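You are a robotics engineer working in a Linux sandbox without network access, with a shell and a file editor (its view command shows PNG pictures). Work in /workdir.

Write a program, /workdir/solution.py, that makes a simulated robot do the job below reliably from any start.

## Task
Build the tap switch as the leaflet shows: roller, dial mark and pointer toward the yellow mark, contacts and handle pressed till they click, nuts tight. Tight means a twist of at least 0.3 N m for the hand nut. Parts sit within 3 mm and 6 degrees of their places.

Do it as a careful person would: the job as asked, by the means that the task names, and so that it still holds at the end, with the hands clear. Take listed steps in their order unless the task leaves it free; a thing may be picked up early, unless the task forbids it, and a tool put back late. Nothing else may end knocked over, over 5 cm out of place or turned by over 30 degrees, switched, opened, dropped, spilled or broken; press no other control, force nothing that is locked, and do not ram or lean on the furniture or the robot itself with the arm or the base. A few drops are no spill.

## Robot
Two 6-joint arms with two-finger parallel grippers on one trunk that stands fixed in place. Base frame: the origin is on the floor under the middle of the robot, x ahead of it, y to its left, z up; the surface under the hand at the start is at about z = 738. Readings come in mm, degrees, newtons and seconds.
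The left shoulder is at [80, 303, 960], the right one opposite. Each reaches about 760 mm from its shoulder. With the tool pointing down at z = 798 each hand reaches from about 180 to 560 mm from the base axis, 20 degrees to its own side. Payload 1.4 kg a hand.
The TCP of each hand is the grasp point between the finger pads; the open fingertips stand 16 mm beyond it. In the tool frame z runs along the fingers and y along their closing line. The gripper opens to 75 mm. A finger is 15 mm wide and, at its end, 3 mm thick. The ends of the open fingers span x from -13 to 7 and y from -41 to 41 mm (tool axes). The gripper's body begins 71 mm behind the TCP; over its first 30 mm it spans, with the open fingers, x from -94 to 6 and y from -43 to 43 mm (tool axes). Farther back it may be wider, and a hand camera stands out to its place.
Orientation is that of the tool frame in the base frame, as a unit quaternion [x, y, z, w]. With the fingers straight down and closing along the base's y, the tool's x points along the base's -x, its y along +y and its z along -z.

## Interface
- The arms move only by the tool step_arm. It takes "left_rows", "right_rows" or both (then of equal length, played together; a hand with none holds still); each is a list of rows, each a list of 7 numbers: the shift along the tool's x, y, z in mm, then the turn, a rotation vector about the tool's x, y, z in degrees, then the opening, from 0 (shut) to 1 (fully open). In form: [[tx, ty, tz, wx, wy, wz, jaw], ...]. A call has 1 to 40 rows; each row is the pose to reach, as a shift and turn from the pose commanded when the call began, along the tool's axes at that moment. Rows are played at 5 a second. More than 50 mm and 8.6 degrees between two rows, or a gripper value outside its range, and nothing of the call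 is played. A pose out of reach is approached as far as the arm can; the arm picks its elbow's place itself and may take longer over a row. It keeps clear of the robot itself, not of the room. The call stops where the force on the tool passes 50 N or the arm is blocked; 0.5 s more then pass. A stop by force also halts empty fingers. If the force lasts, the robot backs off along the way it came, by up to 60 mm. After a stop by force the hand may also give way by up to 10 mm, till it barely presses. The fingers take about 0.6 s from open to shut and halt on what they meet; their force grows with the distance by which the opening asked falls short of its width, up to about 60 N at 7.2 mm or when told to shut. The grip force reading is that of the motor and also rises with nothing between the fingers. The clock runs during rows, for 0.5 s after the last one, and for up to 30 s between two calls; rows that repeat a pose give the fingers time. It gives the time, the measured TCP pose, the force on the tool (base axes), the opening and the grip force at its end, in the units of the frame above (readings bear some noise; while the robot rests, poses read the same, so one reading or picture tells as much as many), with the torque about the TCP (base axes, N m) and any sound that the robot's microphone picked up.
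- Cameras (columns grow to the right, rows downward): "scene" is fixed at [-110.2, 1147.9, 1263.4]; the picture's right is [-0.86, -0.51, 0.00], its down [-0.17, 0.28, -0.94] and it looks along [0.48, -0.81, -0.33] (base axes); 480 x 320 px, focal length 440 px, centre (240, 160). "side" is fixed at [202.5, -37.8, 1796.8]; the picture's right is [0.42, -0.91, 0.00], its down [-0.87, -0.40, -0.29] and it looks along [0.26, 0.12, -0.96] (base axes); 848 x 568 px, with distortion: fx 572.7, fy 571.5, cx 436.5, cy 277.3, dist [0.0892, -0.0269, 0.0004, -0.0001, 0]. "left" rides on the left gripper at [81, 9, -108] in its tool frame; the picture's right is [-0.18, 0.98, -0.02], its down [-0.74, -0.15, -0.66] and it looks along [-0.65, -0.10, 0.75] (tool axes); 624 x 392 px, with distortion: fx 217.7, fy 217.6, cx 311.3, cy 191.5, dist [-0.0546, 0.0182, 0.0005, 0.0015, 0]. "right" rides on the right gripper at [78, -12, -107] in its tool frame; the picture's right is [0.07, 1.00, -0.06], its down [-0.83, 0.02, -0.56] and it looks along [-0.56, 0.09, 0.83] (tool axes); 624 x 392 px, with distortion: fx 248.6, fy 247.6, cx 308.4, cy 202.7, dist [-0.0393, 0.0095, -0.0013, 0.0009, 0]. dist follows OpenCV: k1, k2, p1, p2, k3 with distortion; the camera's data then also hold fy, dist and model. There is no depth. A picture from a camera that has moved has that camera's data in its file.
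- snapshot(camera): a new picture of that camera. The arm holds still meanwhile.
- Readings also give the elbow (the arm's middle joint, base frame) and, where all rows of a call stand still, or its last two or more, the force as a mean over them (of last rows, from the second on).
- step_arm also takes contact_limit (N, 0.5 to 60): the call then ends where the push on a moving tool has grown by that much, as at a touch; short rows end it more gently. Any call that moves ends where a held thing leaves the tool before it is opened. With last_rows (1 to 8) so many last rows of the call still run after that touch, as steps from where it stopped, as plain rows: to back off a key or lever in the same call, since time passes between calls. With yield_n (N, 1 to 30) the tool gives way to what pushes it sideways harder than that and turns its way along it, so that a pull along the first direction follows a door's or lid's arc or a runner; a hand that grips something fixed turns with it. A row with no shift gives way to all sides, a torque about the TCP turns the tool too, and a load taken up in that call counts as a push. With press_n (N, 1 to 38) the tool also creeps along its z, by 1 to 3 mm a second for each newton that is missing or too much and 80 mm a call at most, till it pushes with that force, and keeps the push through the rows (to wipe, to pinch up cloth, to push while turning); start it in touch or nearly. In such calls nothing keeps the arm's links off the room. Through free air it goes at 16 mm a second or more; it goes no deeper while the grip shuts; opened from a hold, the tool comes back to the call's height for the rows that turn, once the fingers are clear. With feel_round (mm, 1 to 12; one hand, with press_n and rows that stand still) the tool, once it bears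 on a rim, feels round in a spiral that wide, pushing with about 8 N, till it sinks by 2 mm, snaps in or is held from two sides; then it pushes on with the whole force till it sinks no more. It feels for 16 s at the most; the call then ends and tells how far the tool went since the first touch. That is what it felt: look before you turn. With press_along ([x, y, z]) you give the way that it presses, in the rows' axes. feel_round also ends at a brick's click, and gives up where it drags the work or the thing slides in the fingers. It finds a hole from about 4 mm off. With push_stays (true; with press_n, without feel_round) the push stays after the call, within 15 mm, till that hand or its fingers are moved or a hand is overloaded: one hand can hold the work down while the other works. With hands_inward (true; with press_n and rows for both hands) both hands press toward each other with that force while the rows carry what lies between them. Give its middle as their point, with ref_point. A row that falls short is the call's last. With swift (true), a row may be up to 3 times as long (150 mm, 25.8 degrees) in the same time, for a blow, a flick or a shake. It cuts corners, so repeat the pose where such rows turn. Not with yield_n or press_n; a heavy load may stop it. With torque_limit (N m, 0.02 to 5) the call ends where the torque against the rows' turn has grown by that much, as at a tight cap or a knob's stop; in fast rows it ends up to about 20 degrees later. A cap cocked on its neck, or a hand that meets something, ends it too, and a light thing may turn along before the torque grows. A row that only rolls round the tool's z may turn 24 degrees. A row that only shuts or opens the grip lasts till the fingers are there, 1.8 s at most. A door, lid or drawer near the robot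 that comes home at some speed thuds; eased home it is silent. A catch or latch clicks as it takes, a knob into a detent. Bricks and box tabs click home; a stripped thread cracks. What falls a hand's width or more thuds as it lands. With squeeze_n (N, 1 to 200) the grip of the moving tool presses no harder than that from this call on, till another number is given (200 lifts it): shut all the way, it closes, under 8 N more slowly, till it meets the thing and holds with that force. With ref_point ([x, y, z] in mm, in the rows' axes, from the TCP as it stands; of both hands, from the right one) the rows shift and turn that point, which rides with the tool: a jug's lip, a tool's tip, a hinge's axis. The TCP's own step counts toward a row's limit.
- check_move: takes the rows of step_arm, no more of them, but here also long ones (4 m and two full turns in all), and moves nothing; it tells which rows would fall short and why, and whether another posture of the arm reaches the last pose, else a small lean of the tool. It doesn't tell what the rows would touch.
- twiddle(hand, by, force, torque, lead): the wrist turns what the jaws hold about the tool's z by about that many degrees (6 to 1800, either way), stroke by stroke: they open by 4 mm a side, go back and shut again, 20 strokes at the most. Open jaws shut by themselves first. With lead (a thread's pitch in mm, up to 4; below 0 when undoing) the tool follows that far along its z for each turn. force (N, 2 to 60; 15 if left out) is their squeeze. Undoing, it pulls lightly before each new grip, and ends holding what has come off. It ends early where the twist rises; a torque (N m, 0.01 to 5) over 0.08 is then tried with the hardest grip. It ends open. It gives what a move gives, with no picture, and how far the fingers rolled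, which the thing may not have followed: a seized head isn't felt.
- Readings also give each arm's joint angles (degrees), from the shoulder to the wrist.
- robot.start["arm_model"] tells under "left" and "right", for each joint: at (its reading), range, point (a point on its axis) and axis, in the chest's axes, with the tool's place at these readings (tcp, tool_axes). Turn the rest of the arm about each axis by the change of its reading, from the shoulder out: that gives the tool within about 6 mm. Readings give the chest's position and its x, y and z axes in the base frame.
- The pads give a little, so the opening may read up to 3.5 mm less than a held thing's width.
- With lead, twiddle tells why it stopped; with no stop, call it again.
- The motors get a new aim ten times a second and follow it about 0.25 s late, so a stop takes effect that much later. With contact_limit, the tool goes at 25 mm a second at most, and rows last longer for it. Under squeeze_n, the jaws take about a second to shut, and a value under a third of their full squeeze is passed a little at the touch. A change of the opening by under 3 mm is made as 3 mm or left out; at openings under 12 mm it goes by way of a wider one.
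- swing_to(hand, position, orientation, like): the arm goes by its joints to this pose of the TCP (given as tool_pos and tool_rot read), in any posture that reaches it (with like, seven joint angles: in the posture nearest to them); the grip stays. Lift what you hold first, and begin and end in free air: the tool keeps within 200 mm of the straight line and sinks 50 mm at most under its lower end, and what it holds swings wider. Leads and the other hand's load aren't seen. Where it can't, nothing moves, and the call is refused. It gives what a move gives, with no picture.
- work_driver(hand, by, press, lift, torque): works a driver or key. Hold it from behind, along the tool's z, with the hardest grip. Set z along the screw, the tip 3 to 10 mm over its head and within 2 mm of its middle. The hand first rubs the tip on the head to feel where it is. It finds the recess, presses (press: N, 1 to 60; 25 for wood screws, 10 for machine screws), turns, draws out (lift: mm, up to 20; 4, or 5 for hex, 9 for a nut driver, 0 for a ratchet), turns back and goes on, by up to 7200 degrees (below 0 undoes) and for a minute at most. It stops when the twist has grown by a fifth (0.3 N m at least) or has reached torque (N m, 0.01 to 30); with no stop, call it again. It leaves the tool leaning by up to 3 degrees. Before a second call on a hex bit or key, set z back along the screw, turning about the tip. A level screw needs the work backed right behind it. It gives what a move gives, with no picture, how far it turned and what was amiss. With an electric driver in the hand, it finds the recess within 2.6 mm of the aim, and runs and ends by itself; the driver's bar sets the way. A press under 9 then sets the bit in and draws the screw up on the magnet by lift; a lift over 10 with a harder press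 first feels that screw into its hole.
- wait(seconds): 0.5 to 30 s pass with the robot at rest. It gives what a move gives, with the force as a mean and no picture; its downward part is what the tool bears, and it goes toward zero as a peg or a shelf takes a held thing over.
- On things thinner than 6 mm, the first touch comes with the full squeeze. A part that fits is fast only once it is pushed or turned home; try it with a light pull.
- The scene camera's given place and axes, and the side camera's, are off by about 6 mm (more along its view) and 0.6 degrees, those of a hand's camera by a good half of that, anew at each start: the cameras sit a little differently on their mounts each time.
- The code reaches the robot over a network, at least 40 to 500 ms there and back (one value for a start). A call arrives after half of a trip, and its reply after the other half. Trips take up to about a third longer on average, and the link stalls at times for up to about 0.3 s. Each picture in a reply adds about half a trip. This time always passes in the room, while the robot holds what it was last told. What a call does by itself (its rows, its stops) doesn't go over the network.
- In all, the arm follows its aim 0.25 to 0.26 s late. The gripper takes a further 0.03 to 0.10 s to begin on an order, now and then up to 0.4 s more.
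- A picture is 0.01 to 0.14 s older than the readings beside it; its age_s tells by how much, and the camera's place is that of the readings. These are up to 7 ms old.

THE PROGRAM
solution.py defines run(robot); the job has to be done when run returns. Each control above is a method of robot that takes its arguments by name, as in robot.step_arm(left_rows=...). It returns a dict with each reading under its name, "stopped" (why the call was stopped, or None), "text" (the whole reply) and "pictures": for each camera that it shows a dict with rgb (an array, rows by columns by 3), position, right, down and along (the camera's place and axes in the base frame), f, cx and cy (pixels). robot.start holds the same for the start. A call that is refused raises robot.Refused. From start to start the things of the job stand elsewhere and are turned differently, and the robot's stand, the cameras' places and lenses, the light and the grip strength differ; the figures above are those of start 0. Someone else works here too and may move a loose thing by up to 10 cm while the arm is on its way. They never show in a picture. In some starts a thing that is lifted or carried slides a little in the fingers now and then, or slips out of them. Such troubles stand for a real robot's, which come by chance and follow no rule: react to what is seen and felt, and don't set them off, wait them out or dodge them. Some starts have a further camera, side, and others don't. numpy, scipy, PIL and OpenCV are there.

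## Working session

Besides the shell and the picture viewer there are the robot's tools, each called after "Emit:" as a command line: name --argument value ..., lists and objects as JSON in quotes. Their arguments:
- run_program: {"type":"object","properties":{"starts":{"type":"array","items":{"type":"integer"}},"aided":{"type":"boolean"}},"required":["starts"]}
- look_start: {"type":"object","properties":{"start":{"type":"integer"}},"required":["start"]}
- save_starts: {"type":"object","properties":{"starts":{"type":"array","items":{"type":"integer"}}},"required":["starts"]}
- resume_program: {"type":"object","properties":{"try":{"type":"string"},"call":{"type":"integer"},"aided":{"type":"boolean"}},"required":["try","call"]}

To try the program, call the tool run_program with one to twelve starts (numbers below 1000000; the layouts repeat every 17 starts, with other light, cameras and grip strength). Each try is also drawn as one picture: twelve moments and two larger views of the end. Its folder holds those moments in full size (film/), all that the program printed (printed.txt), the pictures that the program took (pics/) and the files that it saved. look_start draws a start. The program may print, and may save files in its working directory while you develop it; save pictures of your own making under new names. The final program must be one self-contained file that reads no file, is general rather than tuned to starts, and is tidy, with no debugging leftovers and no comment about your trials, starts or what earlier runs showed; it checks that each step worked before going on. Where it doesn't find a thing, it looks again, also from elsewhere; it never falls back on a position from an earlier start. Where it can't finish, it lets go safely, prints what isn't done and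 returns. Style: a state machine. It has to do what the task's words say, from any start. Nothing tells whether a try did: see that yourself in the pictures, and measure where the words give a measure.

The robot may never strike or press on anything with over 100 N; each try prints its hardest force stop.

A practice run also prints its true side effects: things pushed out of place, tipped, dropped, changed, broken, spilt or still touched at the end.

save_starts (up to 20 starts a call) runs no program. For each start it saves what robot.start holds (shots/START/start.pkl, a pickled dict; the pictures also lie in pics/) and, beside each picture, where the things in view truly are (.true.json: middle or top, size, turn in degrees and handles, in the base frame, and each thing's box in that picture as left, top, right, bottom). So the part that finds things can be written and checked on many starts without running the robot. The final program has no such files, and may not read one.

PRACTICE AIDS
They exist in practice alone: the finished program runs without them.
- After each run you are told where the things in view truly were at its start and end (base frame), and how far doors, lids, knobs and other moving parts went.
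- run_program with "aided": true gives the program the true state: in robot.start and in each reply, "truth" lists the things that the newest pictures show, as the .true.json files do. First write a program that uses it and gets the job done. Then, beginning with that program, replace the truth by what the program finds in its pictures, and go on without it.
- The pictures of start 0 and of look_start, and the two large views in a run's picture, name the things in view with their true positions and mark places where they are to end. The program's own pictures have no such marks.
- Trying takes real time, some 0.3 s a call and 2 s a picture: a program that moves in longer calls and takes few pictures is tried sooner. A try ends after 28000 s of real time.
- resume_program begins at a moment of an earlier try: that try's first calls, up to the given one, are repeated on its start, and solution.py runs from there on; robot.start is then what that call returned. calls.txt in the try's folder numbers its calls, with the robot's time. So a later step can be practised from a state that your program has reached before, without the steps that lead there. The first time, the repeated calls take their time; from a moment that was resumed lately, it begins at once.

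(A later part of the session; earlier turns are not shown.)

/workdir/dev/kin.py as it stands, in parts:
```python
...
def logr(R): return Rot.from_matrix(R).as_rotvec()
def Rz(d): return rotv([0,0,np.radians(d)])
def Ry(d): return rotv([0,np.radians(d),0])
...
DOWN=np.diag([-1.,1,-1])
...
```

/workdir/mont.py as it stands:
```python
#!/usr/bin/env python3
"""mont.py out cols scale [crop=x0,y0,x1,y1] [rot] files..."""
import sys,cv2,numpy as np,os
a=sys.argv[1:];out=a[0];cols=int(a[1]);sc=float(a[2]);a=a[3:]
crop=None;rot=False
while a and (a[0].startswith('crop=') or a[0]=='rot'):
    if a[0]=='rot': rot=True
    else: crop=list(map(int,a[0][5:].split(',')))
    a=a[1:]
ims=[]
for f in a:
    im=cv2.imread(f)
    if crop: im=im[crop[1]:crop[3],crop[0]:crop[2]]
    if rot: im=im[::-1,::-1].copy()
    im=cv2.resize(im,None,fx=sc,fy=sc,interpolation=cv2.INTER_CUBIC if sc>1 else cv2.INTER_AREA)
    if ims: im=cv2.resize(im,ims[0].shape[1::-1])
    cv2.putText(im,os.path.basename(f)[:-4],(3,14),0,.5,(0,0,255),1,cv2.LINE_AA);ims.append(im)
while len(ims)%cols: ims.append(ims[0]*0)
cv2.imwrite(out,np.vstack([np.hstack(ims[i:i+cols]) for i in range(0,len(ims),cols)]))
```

View /workdir/tmp/a.png

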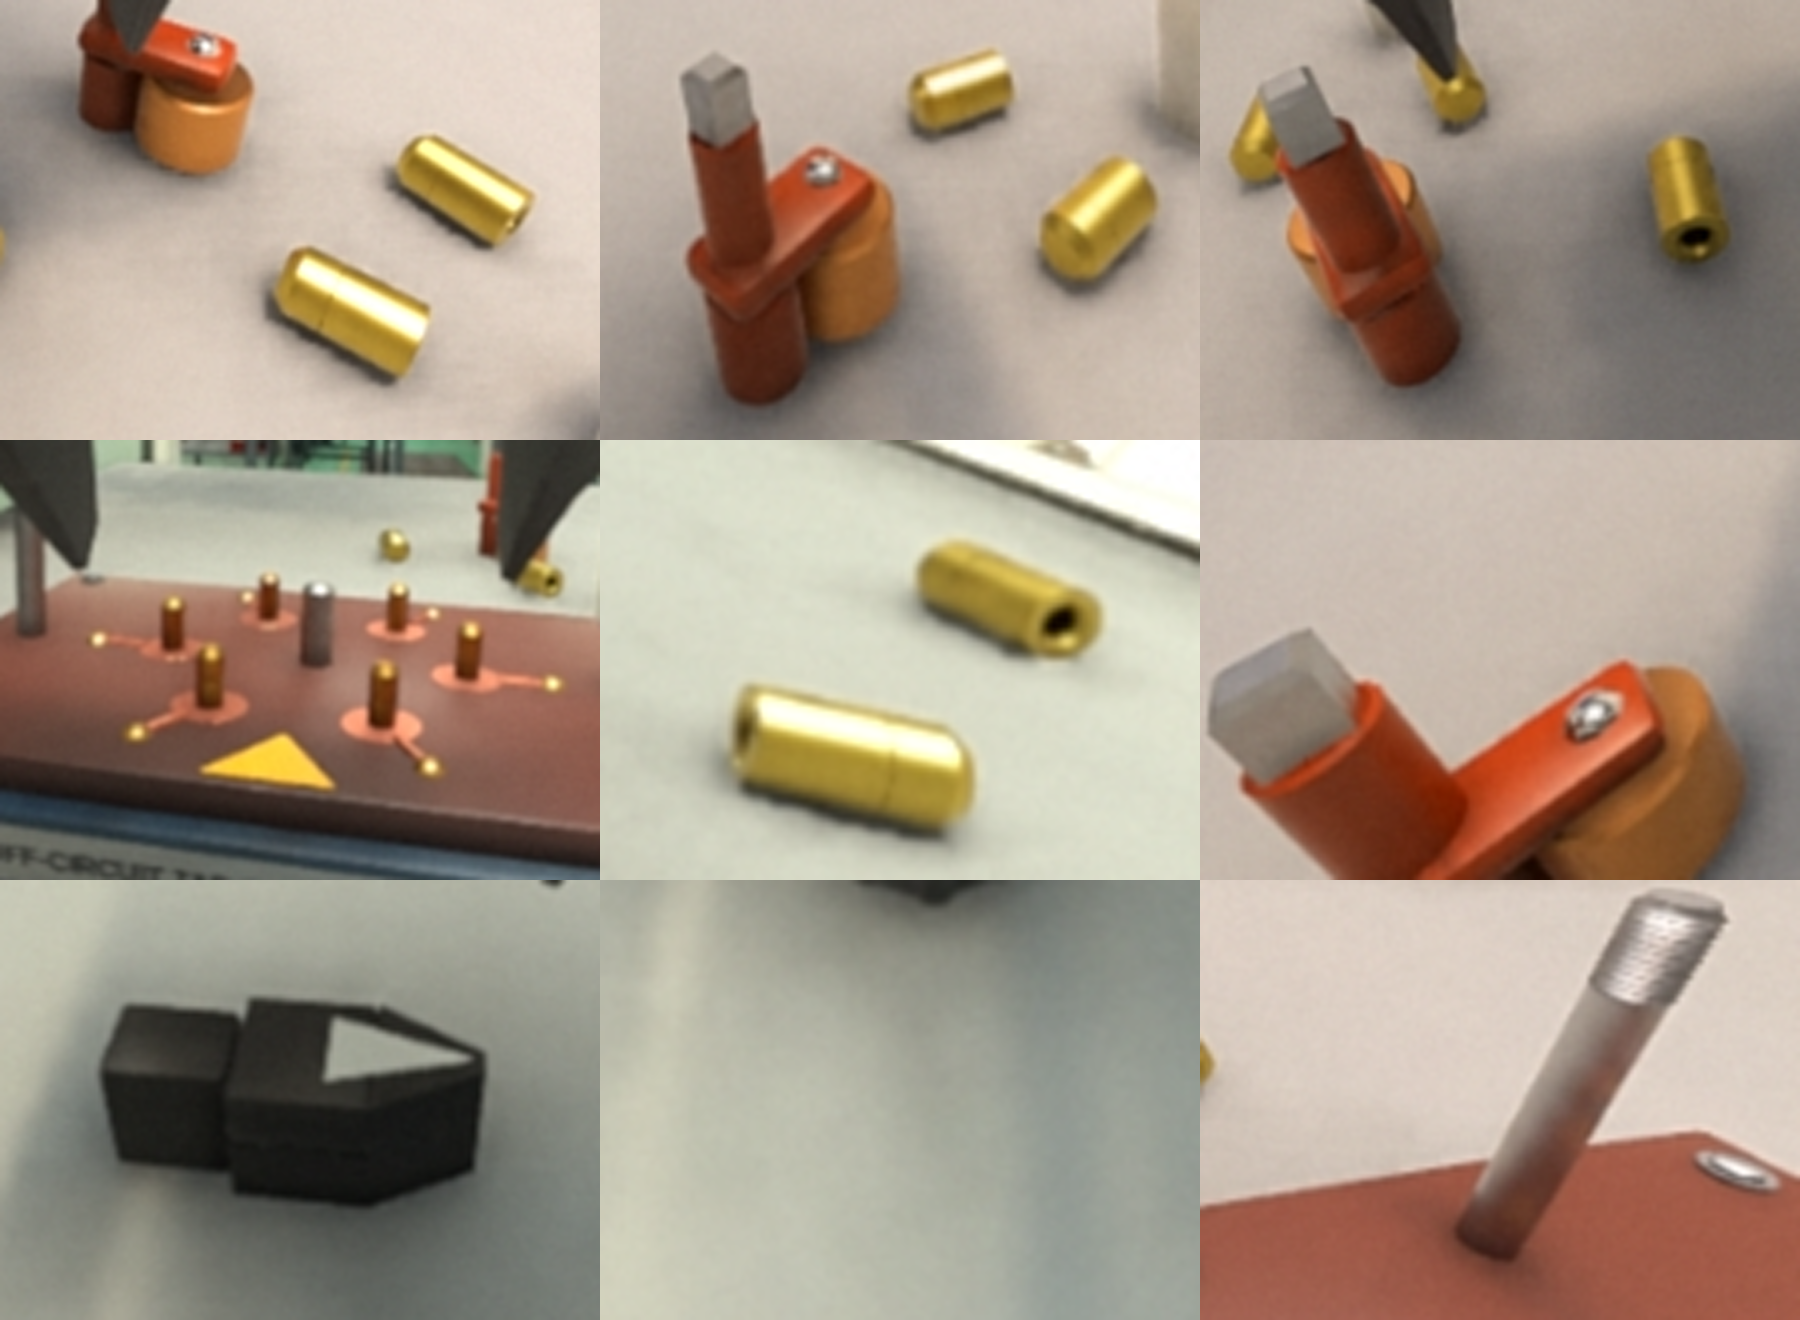

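View /workdir/tmp/b.png

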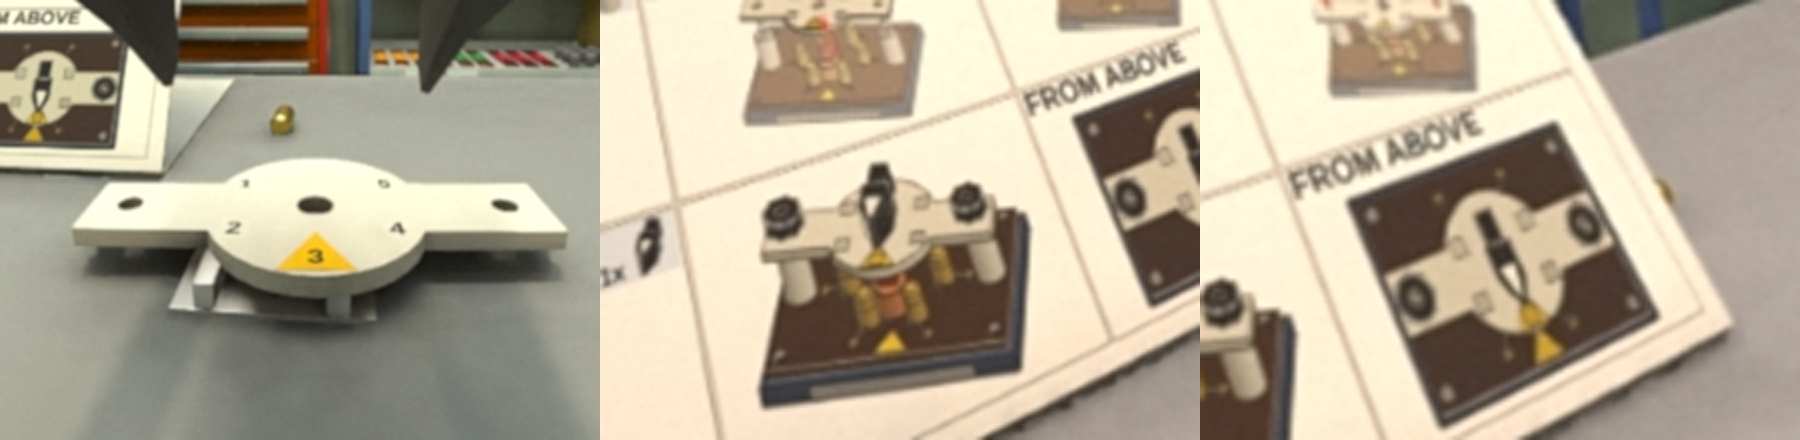

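```bash
cd /workdir; cat > dev/cam0.py <<'E'
import numpy as np,cv2
class Cam:
    def __init__(s,p):
        s.rgb=p['rgb'];s.t=np.array(p['position'],float)
        s.R=Rot.from_matrix(np.array([p['right'],p['down'],p['along']]).T).as_matrix()
        s.K=np.array([[p['f'],0,p['cx']],[0,p.get('fy',p['f']),p['cy']],[0,0,1.]]);s.d=np.array(p.get('dist',[0]*5),float)
    def proj(s,P,R=None,t=None):
        R=s.R if R is None else R;t=s.t if t is None else t
        Q=(np.asarray(P,float)-t)@R
        x=Q[...,0]/Q[...,2];y=Q[...,1]/Q[...,2];r=x*x+y*y;k1,k2,p1,p2,k3=s.d
        g=1+k1*r+k2*r*r+k3*r**3
        return np.stack([s.K[0,0]*(x*g+2*p1*x*y+p2*(r+2*x*x))+s.K[0,2],s.K[1,1]*(y*g+p1*(r+2*y*y)+2*p2*x*y)+s.K[1,2]],-1)
E
cat > t.py <<'E'
exec(open('dev/kin.py').read());exec(open('dev/cam0.py').read())
S,log=pickle.load(open('runs/004_start0/log.pkl','rb'))
out=[]
for i in [5,7,9,12,14,17,39,41,43]:
    pass
snaps=[(i,list(r['pictures'].values())[0]) for i,(n,k,r) in enumerate(log) if n=='snapshot']
print([i for i,_ in snaps])
for j in [1,2,3,4,5,6,15,16,17]:
    c=Cam(snaps[j][1])
    X,Y=np.meshgrid(np.arange(-130,130,.4),np.arange(100,-100,-.4))
    P=np.stack([X,Y,0*X],-1)@Rz(-5).T+[348,56,763]
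    uv=c.proj(P).astype(np.float32)
    im=cv2.remap(c.rgb,uv[...,0],uv[...,1],cv2.INTER_CUBIC)[:,:,::-1].copy()
    cv2.drawMarker(im,(325,250),(0,255,0));cv2.rectangle(im,(325-255,250-181),(325+255,250+181),(0,255,0))
    out.append(im)
cv2.imwrite('tmp/a.png',np.vstack([np.hstack(out[i:i+3]) for i in range(0,9,3)]))
E
python3 t.py
```

```text
[2, 4, 6, 8, 10, 12, 14, 16, 18, 20, 22, 24, 26, 28, 30, 32, 34, 36, 38, 40, 42, 44, 46]
```

View /workdir/tmp/a.png

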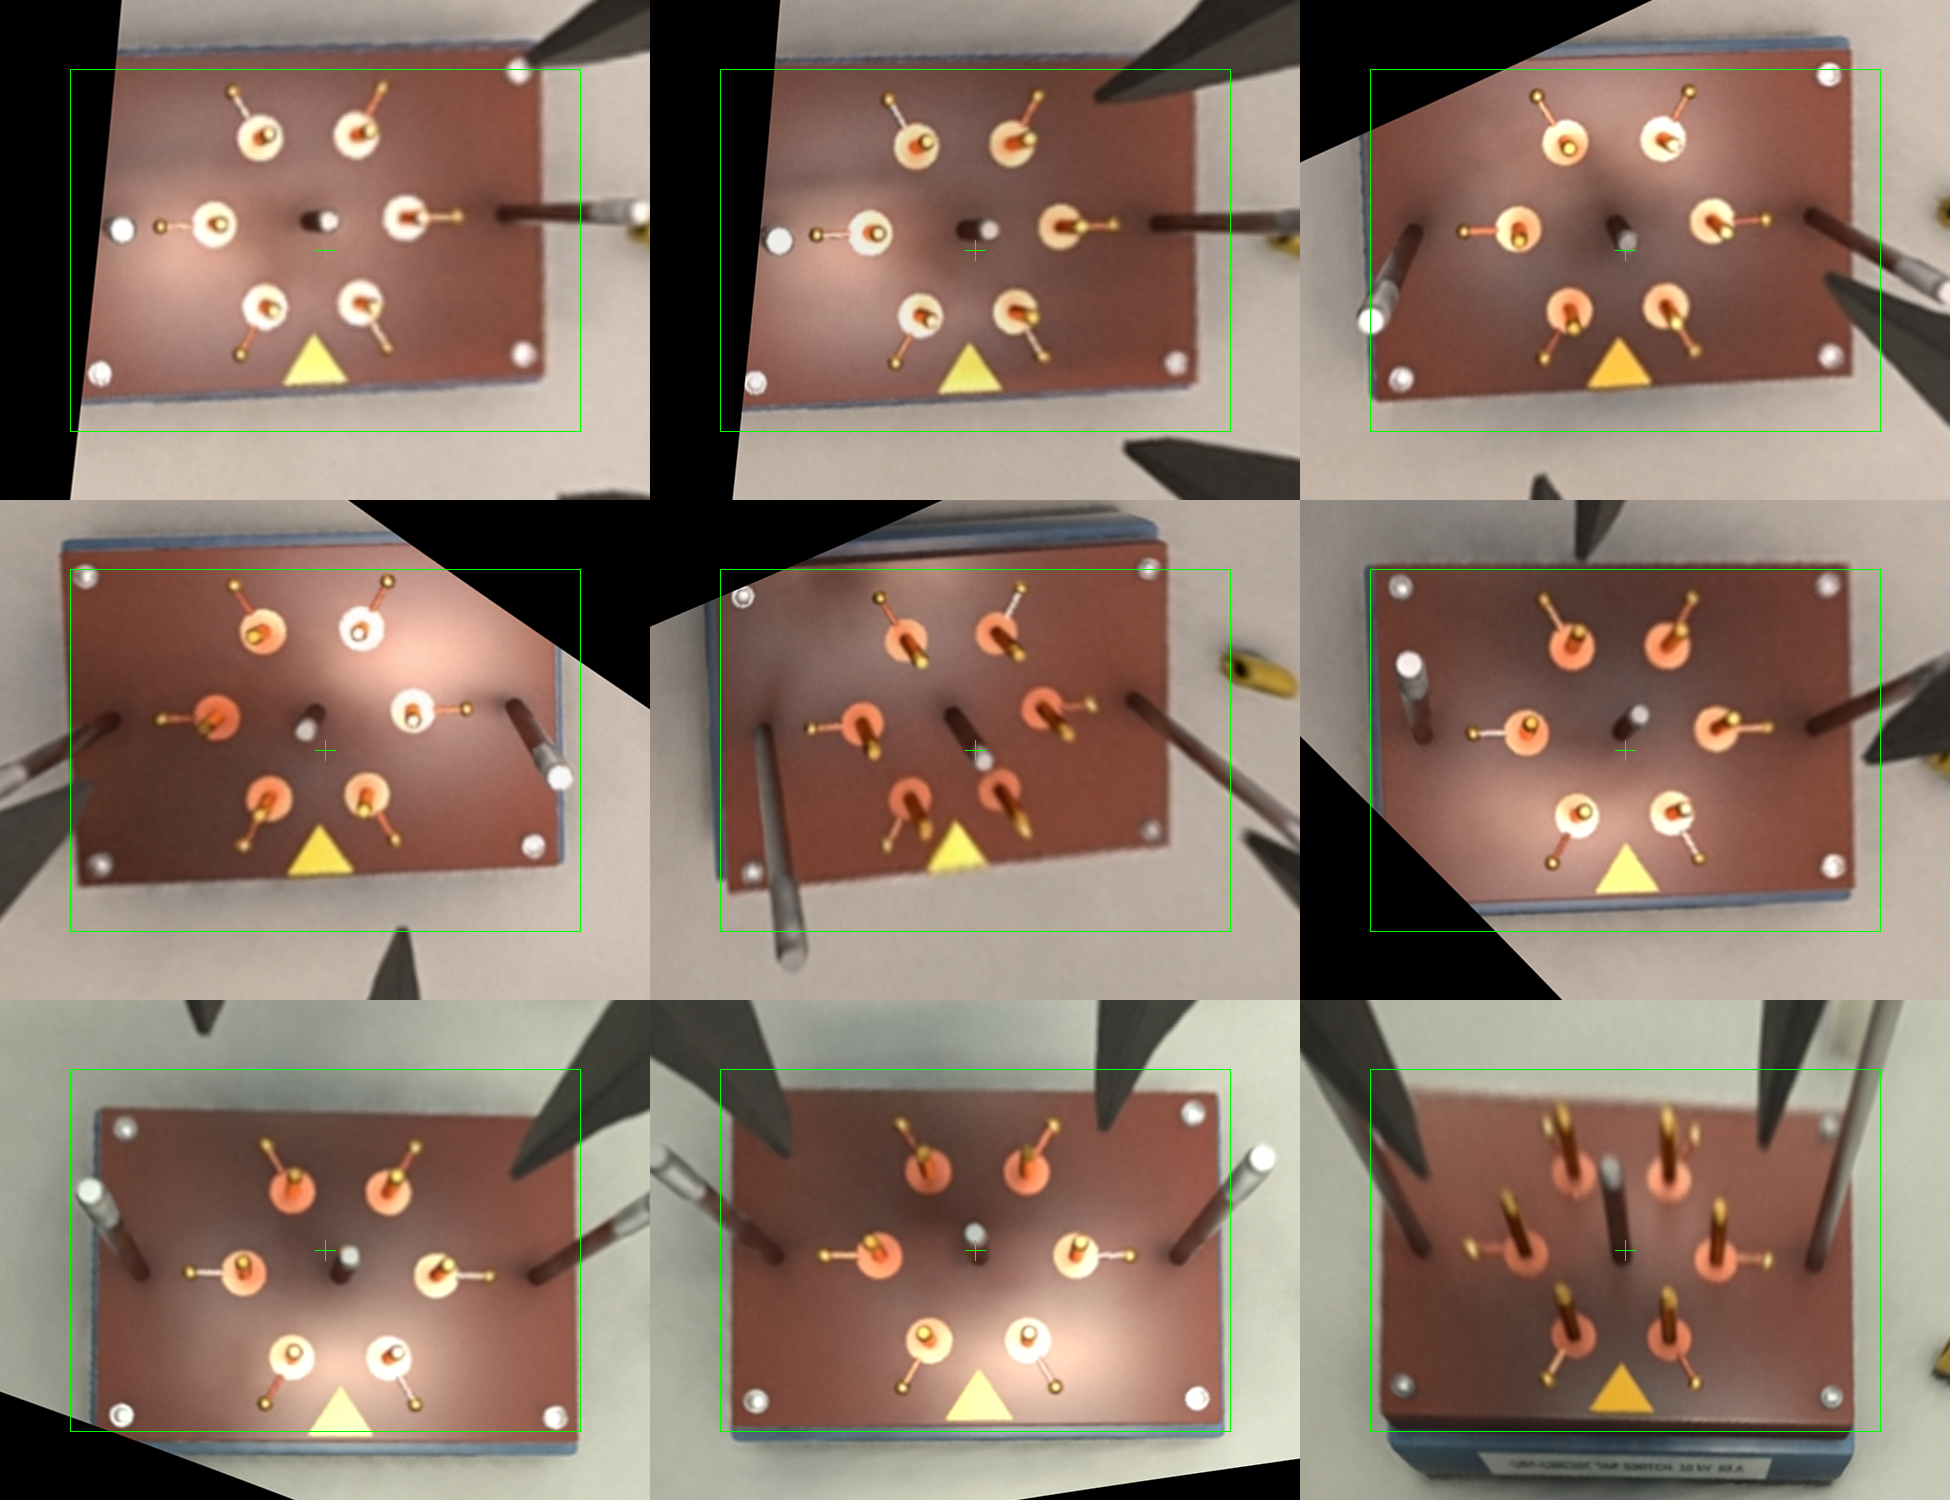

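```bash
cd /workdir; cat > dev/exh.py <<'E'
np.set_printoptions(precision=2,suppress=True,linewidth=200)
class X:
    def __init__(s,robot):
        s.r=robot;s.log=[];s.last=robot.start;s.cmd={h:s.pose(h) for h in('left','right')};s.jaw={'left':1,'right':1}
    def pose(s,h): return np.array(s.last[h+'_tool_pos']),Rot.from_quat(s.last[h+'_tool_rot']).as_matrix()
    def call(s,n,**k):
        r=getattr(s.r,n)(**k); s.log.append((n,k,r))
        if 'time_s' in r: s.last=r
        return r
    def rep(s,h,tag=''):
        p,R=s.pose(h);r=s.last
        print(tag,'pos',p,'err',p-s.cmd[h][0],np.degrees(logr(R@s.cmd[h][1].T)),'F',r[h+'_wrist_force'],'w',r[h+'_width'],r[h+'_grip_force'],r['stopped'])
    def swing(s,h,p,R):
        p=np.array(p,float)
        try: s.call('swing_to',hand=h,position=p.tolist(),orientation=Rot.from_matrix(R).as_quat().tolist())
        except s.r.Refused as e: print('refused',p);return False
        s.cmd[h]=(p,R);return True
    def move(s,h,d,n=1,jaw=None,hold=0,**k):
        p,R=s.cmd[h]
        if jaw is not None: s.jaw[h]=jaw
        rows=[list(R.T@np.array(d,float)*min(1,(i+1)/n))+[0,0,0,s.jaw[h]] for i in range(n+hold)]
        r=s.call('step_arm',**{h+'_rows':rows},**k);s.cmd[h]=(p+d,R);return r
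    def snap(s,c): return s.call('snapshot',camera=c)
    def save(s): pickle.dump((s.r.start,s.log),open('log.pkl','wb'))
E
cat > dev/exp2.py <<'E'
def run(robot):
    x=X(robot)
    x.swing('left',[380,60,950],Rz(0)@DOWN)
    x.swing('right',[400,-130,1020],Rz(90)@Ry(-45)@DOWN);x.snap('right')
    x.move('left',[0,0,0],jaw=.2);x.snap('right');x.snap('left')
    x.swing('left',[380,60,950],Rz(-90)@DOWN);x.snap('right')
    x.move('left',[0,0,0],jaw=1);x.snap('right')
    x.swing('left',[380,60,950],Rz(70)@DOWN);x.snap('right')
    x.move('left',[0,0,0],jaw=0);x.snap('right');x.snap('left');x.rep('left','shut')
    x.move('left',[0,0,0],jaw=.5);x.snap('left');x.rep('left','half')
    x.swing('right',[350,-350,950],DOWN)
    h='left'
    x.swing(h,[426,49,870],Rz(-90)@DOWN);x.rep(h)
    for ax in range(3):
        for sg in (1,1,1,1,1,1,-1,-1,-1,-1,-1,-1):
            x.move(h,np.eye(3)[ax]*sg);x.rep(h,f'{ax}{sg:+d}');x.snap(h)
    x.move(h,[0,0,-70],n=8);x.rep(h,'down');x.snap(h)
    x.move(h,[0,0,0],jaw=0);x.rep(h,'grip');x.snap(h)
    for i in range(6):
        r=x.move(h,[0,-20,0],n=4);x.rep(h,'drag');print([t for t in x.snap('side')['truth'] if 'base' in t['name']])
    for i in range(4):
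        r=x.move(h,[0,0,6],n=2);x.rep(h,'lift');print([t for t in x.snap('side')['truth'] if 'base' in t['name']])
    x.move(h,[0,0,-24],n=6);x.move(h,[0,0,0],jaw=.5);x.move(h,[0,0,100],n=6)
    x.save()
E
cat dev/kin.py dev/exh.py dev/exp2.py > solution.py
```

```text
(no output)
```

Emit:
run_program --starts '[0]' --aided true

```text
start 0: the program ran to its end; ended at 69 s after 118 calls; force stops 0; side effects: none; picture: runs/005_start0/film.png
truly, at the start (base frame, mm): tap switch base middle [348.0, 56.0, 788.0], turned -5.0 degrees; rotor middle [444.0, 317.0, 774.0], turned 35.0 degrees; spacer middle [474.0, 206.0, 762.0], turned 33.0 degrees; spacer middle [651.0, 394.0, 762.0], turned -96.0 degrees; dial plate middle [620.0, -209.0, 757.0], turned -87.0 degrees; fixed contact middle [512.0, 30.0, 746.0], turned -24.0 degrees; fixed contact middle [593.0, 98.0, 746.0], turned 93.0 degrees; fixed contact middle [496.0, 265.0, 746.0], turned 99.0 degrees; fixed contact middle [761.0, -179.0, 746.0], turned 177.0 degrees; fixed contact middle [378.0, 303.0, 746.0], turned -84.0 degrees; fixed contact middle [445.0, 252.0, 746.0], turned 118.0 degrees; hand nut middle [316.0, -211.0, 748.0], turned -130.0 degrees; hand nut middle [478.0, 472.0, 748.0], turned 45.0 degrees; pointer handle middle [410.0, -286.0, 751.0], turned -3.0 degrees
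truly, at the end (base frame, mm): tap switch base middle [348.0, 47.0, 788.0], turned -10.0 degrees; rotor middle [444.0, 317.0, 774.0], turned 35.0 degrees; spacer middle [474.0, 206.0, 762.0], turned 33.0 degrees; spacer middle [651.0, 394.0, 762.0], turned -96.0 degrees; dial plate middle [620.0, -209.0, 757.0], turned -87.0 degrees; fixed contact middle [512.0, 30.0, 746.0], turned -24.0 degrees; fixed contact middle [593.0, 98.0, 746.0], turned 93.0 degrees; fixed contact middle [496.0, 265.0, 746.0], turned 99.0 degrees; fixed contact middle [761.0, -179.0, 746.0], turned 177.0 degrees; fixed contact middle [378.0, 303.0, 746.0], turned -84.0 degrees; fixed contact middle [445.0, 252.0, 746.0], turned 118.0 degrees; hand nut middle [316.0, -211.0, 748.0], turned -130.0 degrees; hand nut middle [478.0, 472.0, 748.0], turned 45.0 degrees; pointer handle middle [410.0, -286.0, 751.0], turned -3.0 degrees; leaflet middle [781.0, 104.0, 879.0], turned -90.0 degrees
e': 'tap switch base', 'centre': [347.0, 56.0, 788.0], 'size': [204.0, 145.0, 99.0], 'yaw': -5.0, 'tilt': 0, 'foot_top_z': [738.0, 837.0]}]
drag pos [426.8  41.9 803.3] err [ 0.8 32.9  3.3] [4.94 1.38 1.05] F [1.3, 5.9, 0.1] w 6.8 60.5 None
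[{'name': 'tap switch base', 'centre': [347.0, 55.0, 788.0], 'size': [204.0, 145.0, 99.0], 'yaw': -6.0, 'tilt': 0, 'foot_top_z': [738.0, 837.0]}]
drag pos [426.3  31.  803.2] err [ 0.3 42.   3.2] [8.19 1.22 0.89] F [-6.9, 14.1, 0.1] w 6.5 59.8 None
[{'name': 'tap switch base', 'centre': [347.0, 50.0, 788.0], 'size': [204.0, 145.0, 99.0], 'yaw': -8.0, 'tilt': 0, 'foot_top_z': [738.0, 837.0]}]
drag pos [422.8 -29.6 804.6] err [-3.2  1.4  4.6] [ 0.97 -0.16 -0.65] F [-0.2, -1.0, 1.4] w 0.0 45.9 stopped in row 4 (left hand): the held thing left the tool; the commanded pose is now the measured one
[{'name': 'tap switch base', 'centre': [348.0, 47.0, 788.0], 'size': [204.0, 145.0, 99.0], 'yaw': -10.0, 'tilt': 0, 'foot_top_z': [738.0, 837.0]}]
drag pos [422.9 -39.9 804.6] err [-3.1 11.1  4.6] [ 0.81 -0.65 -0.65] F [-1.4, 1.7, -0.2] w 0.0 45.5 None
[{'name': 'tap switch base', 'centre': [348.0, 47.0, 788.0], 'size': [204.0, 145.0, 99.0], 'yaw': -10.0, 'tilt': 0, 'foot_top_z': [738.0, 837.0]}]
drag pos [423.  -39.9 804.7] err [-3.  31.1  4.7] [ 0.81 -0.65 -0.65] F [-1.4, 0.4, 0.3] w 0.0 46.0 None
[{'name': 'tap switch base', 'centre': [348.0, 47.0, 788.0], 'size': [204.0, 145.0, 99.0], 'yaw': -10.0, 'tilt': 0, 'foot_top_z': [738.0, 837.0]}]
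lift pos [423.3 -37.1 807.4] err [-2.7 33.9  1.4] [ 0.97 -0.16 -0.49] F [0.8, 0.9, -0.6] w 0.0 46.1 None
[{'name': 'tap switch base', 'centre': [348.0, 47.0, 788.0], 'size': [204.0, 145.0, 99.0], 'yaw': -10.0, 'tilt': 0, 'foot_top_z': [738.0, 837.0]}]
lift pos [419.4 -38.3 810.9] err [-6.6 32.7 -1.1] [ 1.13  0.32 -0.89] F [-0.9, 0.5, -0.6] w 0.0 46.0 None
[{'name': 'tap switch base', 'centre': [348.0, 47.0, 788.0], 'size': [204.0, 145.0, 99.0], 'yaw': -10.0, 'tilt': 0, 'foot_top_z': [738.0, 837.0]}]
lift pos [421.1 -40.8 827.4] err [-4.9 30.2  9.4] [ 0.   -0.81 -0.49] F [-0.8, 1.0, 1.9] w 0.0 46.2 None
[{'name': 'tap switch base', 'centre': [348.0, 47.0, 788.0], 'size': [204.0, 145.0, 99.0], 'yaw': -10.0, 'tilt': 0, 'foot_top_z': [738.0, 837.0]}]
lift pos [420.8 -40.5 829.6] err [-5.2 30.5  5.6] [-0.16 -0.81 -0.49] F [0.2, 0.5, 0.9] w 0.0 45.5 None
[{'name': 'tap switch base', 'centre': [348.0, 47.0, 788.0], 'size': [204.0, 145.0, 99.0], 'yaw': -10.0, 'tilt': 0, 'foot_top_z': [738.0, 837.0]}]
```

```bash
cd /workdir; head -44 runs/005_start0/printed.txt | cut -c1-130; cd runs/005_start0/pics; ls *png | tr '\n' ' '; ../../../mont.py /workdir/tmp/a.png 3 1 rot $(ls *right.png | tail -n +2) $(ls *left.png | tail -n +3 | head -1) $(ls *left.png | tail -2)
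```

```text
shut pos [379.6  60.  949.7] err [-0.4  0.  -0.3] [ 0.15  0.38 -0.11] F [-0.7, 0.1, -1.1] w 0.0 40.0 None
half pos [379.7  60.2 949.7] err [-0.3  0.2 -0.3] [ 0.15  0.38 -0.11] F [-0.6, 0.3, -0.3] w 38.0 0.0 None
 pos [425.5  50.9 872.8] err [-0.5  1.9  2.8] [-0.16 -0.16  0.32] F [-2.8, 2.3, -1.0] w 38.0 0.1 None
0+1 pos [426.2  50.2 871.6] err [-0.8  1.2  1.6] [-0.08 -0.08  0.32] F [-1.0, 0.9, 0.3] w 38.0 0.1 None
0+1 pos [427.9  49.5 871.7] err [-0.1  0.5  1.7] [-0.24 -0.24  0.32] F [-1.3, 0.8, -0.1] w 38.0 0.0 None
0+1 pos [428.6  49.7 871.1] err [-0.4  0.7  1.1] [-0.24 -0.24  0.32] F [0.1, 0.8, -0.1] w 38.0 0.0 None
0+1 pos [429.7  49.3 870.7] err [-0.3  0.3  0.7] [-0.24 -0.24  0.32] F [-1.7, 1.5, -1.3] w 38.0 0.1 None
0+1 pos [429.9  47.7 871.2] err [-1.1 -1.3  1.2] [-0.32 -0.32  0.16] F [-6.6, 5.2, -1.2] w 38.0 0.0 None
0+1 pos [431.2  48.7 871.7] err [-0.8 -0.3  1.7] [-0.32 -0.32  0.16] F [-0.2, 0.3, 0.0] w 38.0 0.1 None
0-1 pos [431.1  48.6 871.6] err [ 0.1 -0.4  1.6] [-0.24 -0.24  0.16] F [0.3, 0.0, 0.5] w 38.0 0.0 None
0-1 pos [430.3  48.9 871. ] err [ 0.3 -0.1  1. ] [-0.08 -0.08  0.16] F [0.6, -0.8, 0.6] w 38.0 0.1 None
0-1 pos [429.6  48.7 870.1] err [ 0.6 -0.3  0.1] [-0.08 -0.08  0.08] F [1.1, -1.6, 0.8] w 38.0 0.0 None
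0-1 pos [428.5  50.8 868.7] err [ 0.5  1.8 -1.3] [0.16 0.32 0.16] F [-3.4, 2.9, -1.2] w 38.0 0.0 None
0-1 pos [427.3  49.8 867.8] err [ 0.3  0.8 -2.2] [ 0.16  0.32 -0.  ] F [2.9, -1.7, -0.3] w 38.0 0.1 None
0-1 pos [426.   50.2 867.6] err [ 0.   1.2 -2.4] [ 0.16  0.32 -0.  ] F [2.9, -1.0, -0.2] w 38.0 0.0 None
1+1 pos [426.   50.6 867.5] err [ 0.   0.6 -2.5] [ 0.24  0.41 -0.  ] F [-0.4, 0.5, -1.0] w 38.0 0.0 None
1+1 pos [426.1  51.  868.3] err [ 0.1  0.  -1.7] [0.16 0.32 0.08] F [1.1, -1.2, 0.1] w 38.0 0.0 None
1+1 pos [425.8  51.6 867.6] err [-0.2 -0.4 -2.4] [0.24 0.41 0.16] F [0.5, -0.9, 0.5] w 38.0 0.1 None
1+1 pos [425.9  53.1 867.4] err [-0.1  0.1 -2.6] [0.24 0.41 0.16] F [2.8, -3.0, 0.0] w 38.0 0.1 None
1+1 pos [424.9  53.6 867.8] err [-1.1 -0.4 -2.2] [0.24 0.41 0.16] F [1.4, -0.5, 0.6] w 38.0 0.1 None
1+1 pos [424.7  55.5 867.1] err [-1.3  0.5 -2.9] [0.24 0.41 0.16] F [1.7, -0.9, 0.8] w 38.0 0.0 None
1-1 pos [424.7  54.7 867.2] err [-1.3  0.7 -2.8] [ 0.24  0.41 -0.  ] F [0.6, -0.7, -1.1] w 38.0 0.1 None
1-1 pos [425.6  53.9 868.7] err [-0.4  0.9 -1.3] [ 0.16  0.16 -0.  ] F [-1.7, -0.2, -0.2] w 38.0 0.0 None
1-1 pos [426.3  52.2 870.6] err [0.3 0.2 0.6] [-0.08 -0.08 -0.16] F [-1.9, 1.0, 0.2] w 38.0 0.0 None
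1-1 pos [426.7  51.7 870.6] err [0.7 0.7 0.6] [-0.08 -0.08 -0.16] F [-0.8, 0.7, -0.3] w 38.0 0.0 None
1-1 pos [426.4  50.6 870.9] err [0.4 0.6 0.9] [-0.08 -0.08 -0.  ] F [-0.7, 1.6, -0.3] w 38.0 0.0 None
1-1 pos [426.7  48.5 871.4] err [ 0.7 -0.5  1.4] [-0.16 -0.16 -0.  ] F [-0.9, 2.2, -1.0] w 38.0 0.1 None
2+1 pos [426.9  48.5 872.5] err [ 0.9 -0.5  1.5] [-0.16 -0.16 -0.  ] F [-1.6, 1.5, -0.5] w 38.0 0.1 None
2+1 pos [426.5  48.7 872.6] err [ 0.5 -0.3  0.6] [-0.08 -0.08 -0.  ] F [-3.5, 3.6, -0.5] w 38.0 0.1 None
2+1 pos [427.   49.2 873.5] err [1.  0.2 0.5] [-0.08 -0.08 -0.  ] F [-0.4, 1.2, 0.4] w 38.0 0.0 None
2+1 pos [427.3  48.5 875.4] err [ 1.3 -0.5  1.4] [-0.08 -0.08 -0.  ] F [-2.7, 0.9, -1.3] w 38.0 0.1 None
2+1 pos [427.4  49.  875.6] err [1.4 0.  0.6] [-0.08 -0.08 -0.  ] F [-0.3, -0.1, 0.3] w 38.0 0.0 None
2+1 pos [426.8  49.1 875.9] err [ 0.8  0.1 -0.1] [ 0.08  0.08 -0.  ] F [-1.2, 1.0, 0.8] w 38.0 0.0 None
2-1 pos [427.2  49.5 875.6] err [1.2 0.5 0.6] [ 0.  0. -0.] F [1.8, -0.7, 0.2] w 38.0 0.2 None
2-1 pos [427.1  49.4 875.4] err [1.1 0.4 1.4] [0.   0.   0.08] F [-0.1, 0.6, -0.4] w 38.0 0.0 None
2-1 pos [426.4  49.4 873.8] err [0.4 0.4 0.8] [-0.08  0.08 -0.  ] F [2.0, -2.4, 0.3] w 38.0 0.0 None
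2-1 pos [426.2  48.3 873.5] err [ 0.2 -0.7  1.5] [-0.16 -0.   -0.16] F [4.9, -3.2, 0.4] w 38.0 0.2 None
2-1 pos [426.5  48.5 872.3] err [ 0.5 -0.5  1.3] [-0.16 -0.   -0.  ] F [-0.8, 0.5, 0.8] w 38.0 0.1 None
2-1 pos [427.1  48.9 871.8] err [ 1.1 -0.1  1.8] [-0.08 -0.08 -0.  ] F [1.3, 0.1, 0.3] w 38.0 0.0 None
down pos [426.4  48.9 804.8] err [ 0.4 -0.1  4.8] [-0.24 -0.24  0.08] F [0.2, -0.4, 0.8] w 38.0 0.0 None
grip pos [427.8  48.2 802.3] err [ 1.8 -0.8  2.3] [-0.49 -0.49 -0.4 ] F [3.0, -0.3, 2.4] w 7.8 60.0 None
drag pos [427.2  46.  802.8] err [ 1.2 17.   2.8] [1.62 1.13 0.97] F [0.0, 5.4, 0.2] w 7.3 59.9 None
[{'name': 'tap switch base', 'centre': [347.0, 56.0, 788.0], 'size': [204.0, 145.0, 99.0], 'yaw': -5.0, 'tilt': 0, 'foot_top_z': [
drag pos [426.8  41.9 803.3] err [ 0.8 32.9  3.3] [4.94 1.38 1.05] F [1.3, 5.9, 0.1] w 6.8 60.5 None
000_left.png 000_right.png 000_scene.png 000_side.png 003_right.png 005_right.png 006_left.png 009_right.png 011_right.png 013_right.png 015_right.png 016_left.png 019_left.png 023_left.png 025_left.png 028_left.png 030_left.png 032_left.png 034_left.png 036_left.png 038_left.png 041_left.png 043_left.png 045_left.png 047_left.png 049_left.png 051_left.png 054_left.png 056_left.png 058_left.png 060_left.png 062_left.png 064_left.png 067_left.png 069_left.png 071_left.png 073_left.png 075_left.png 077_left.png 080_left.png 082_left.png 084_left.png 086_left.png 088_left.png 090_left.png 093_left.png 095_left.png 097_left.png 099_left.png 102_left.png 104_left.png 106_side.png 108_side.png 111_side.png 113_side.png 115_side.png 117_side.png 120_side.png 122_side.png 124_side.png 126_side.png 
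```

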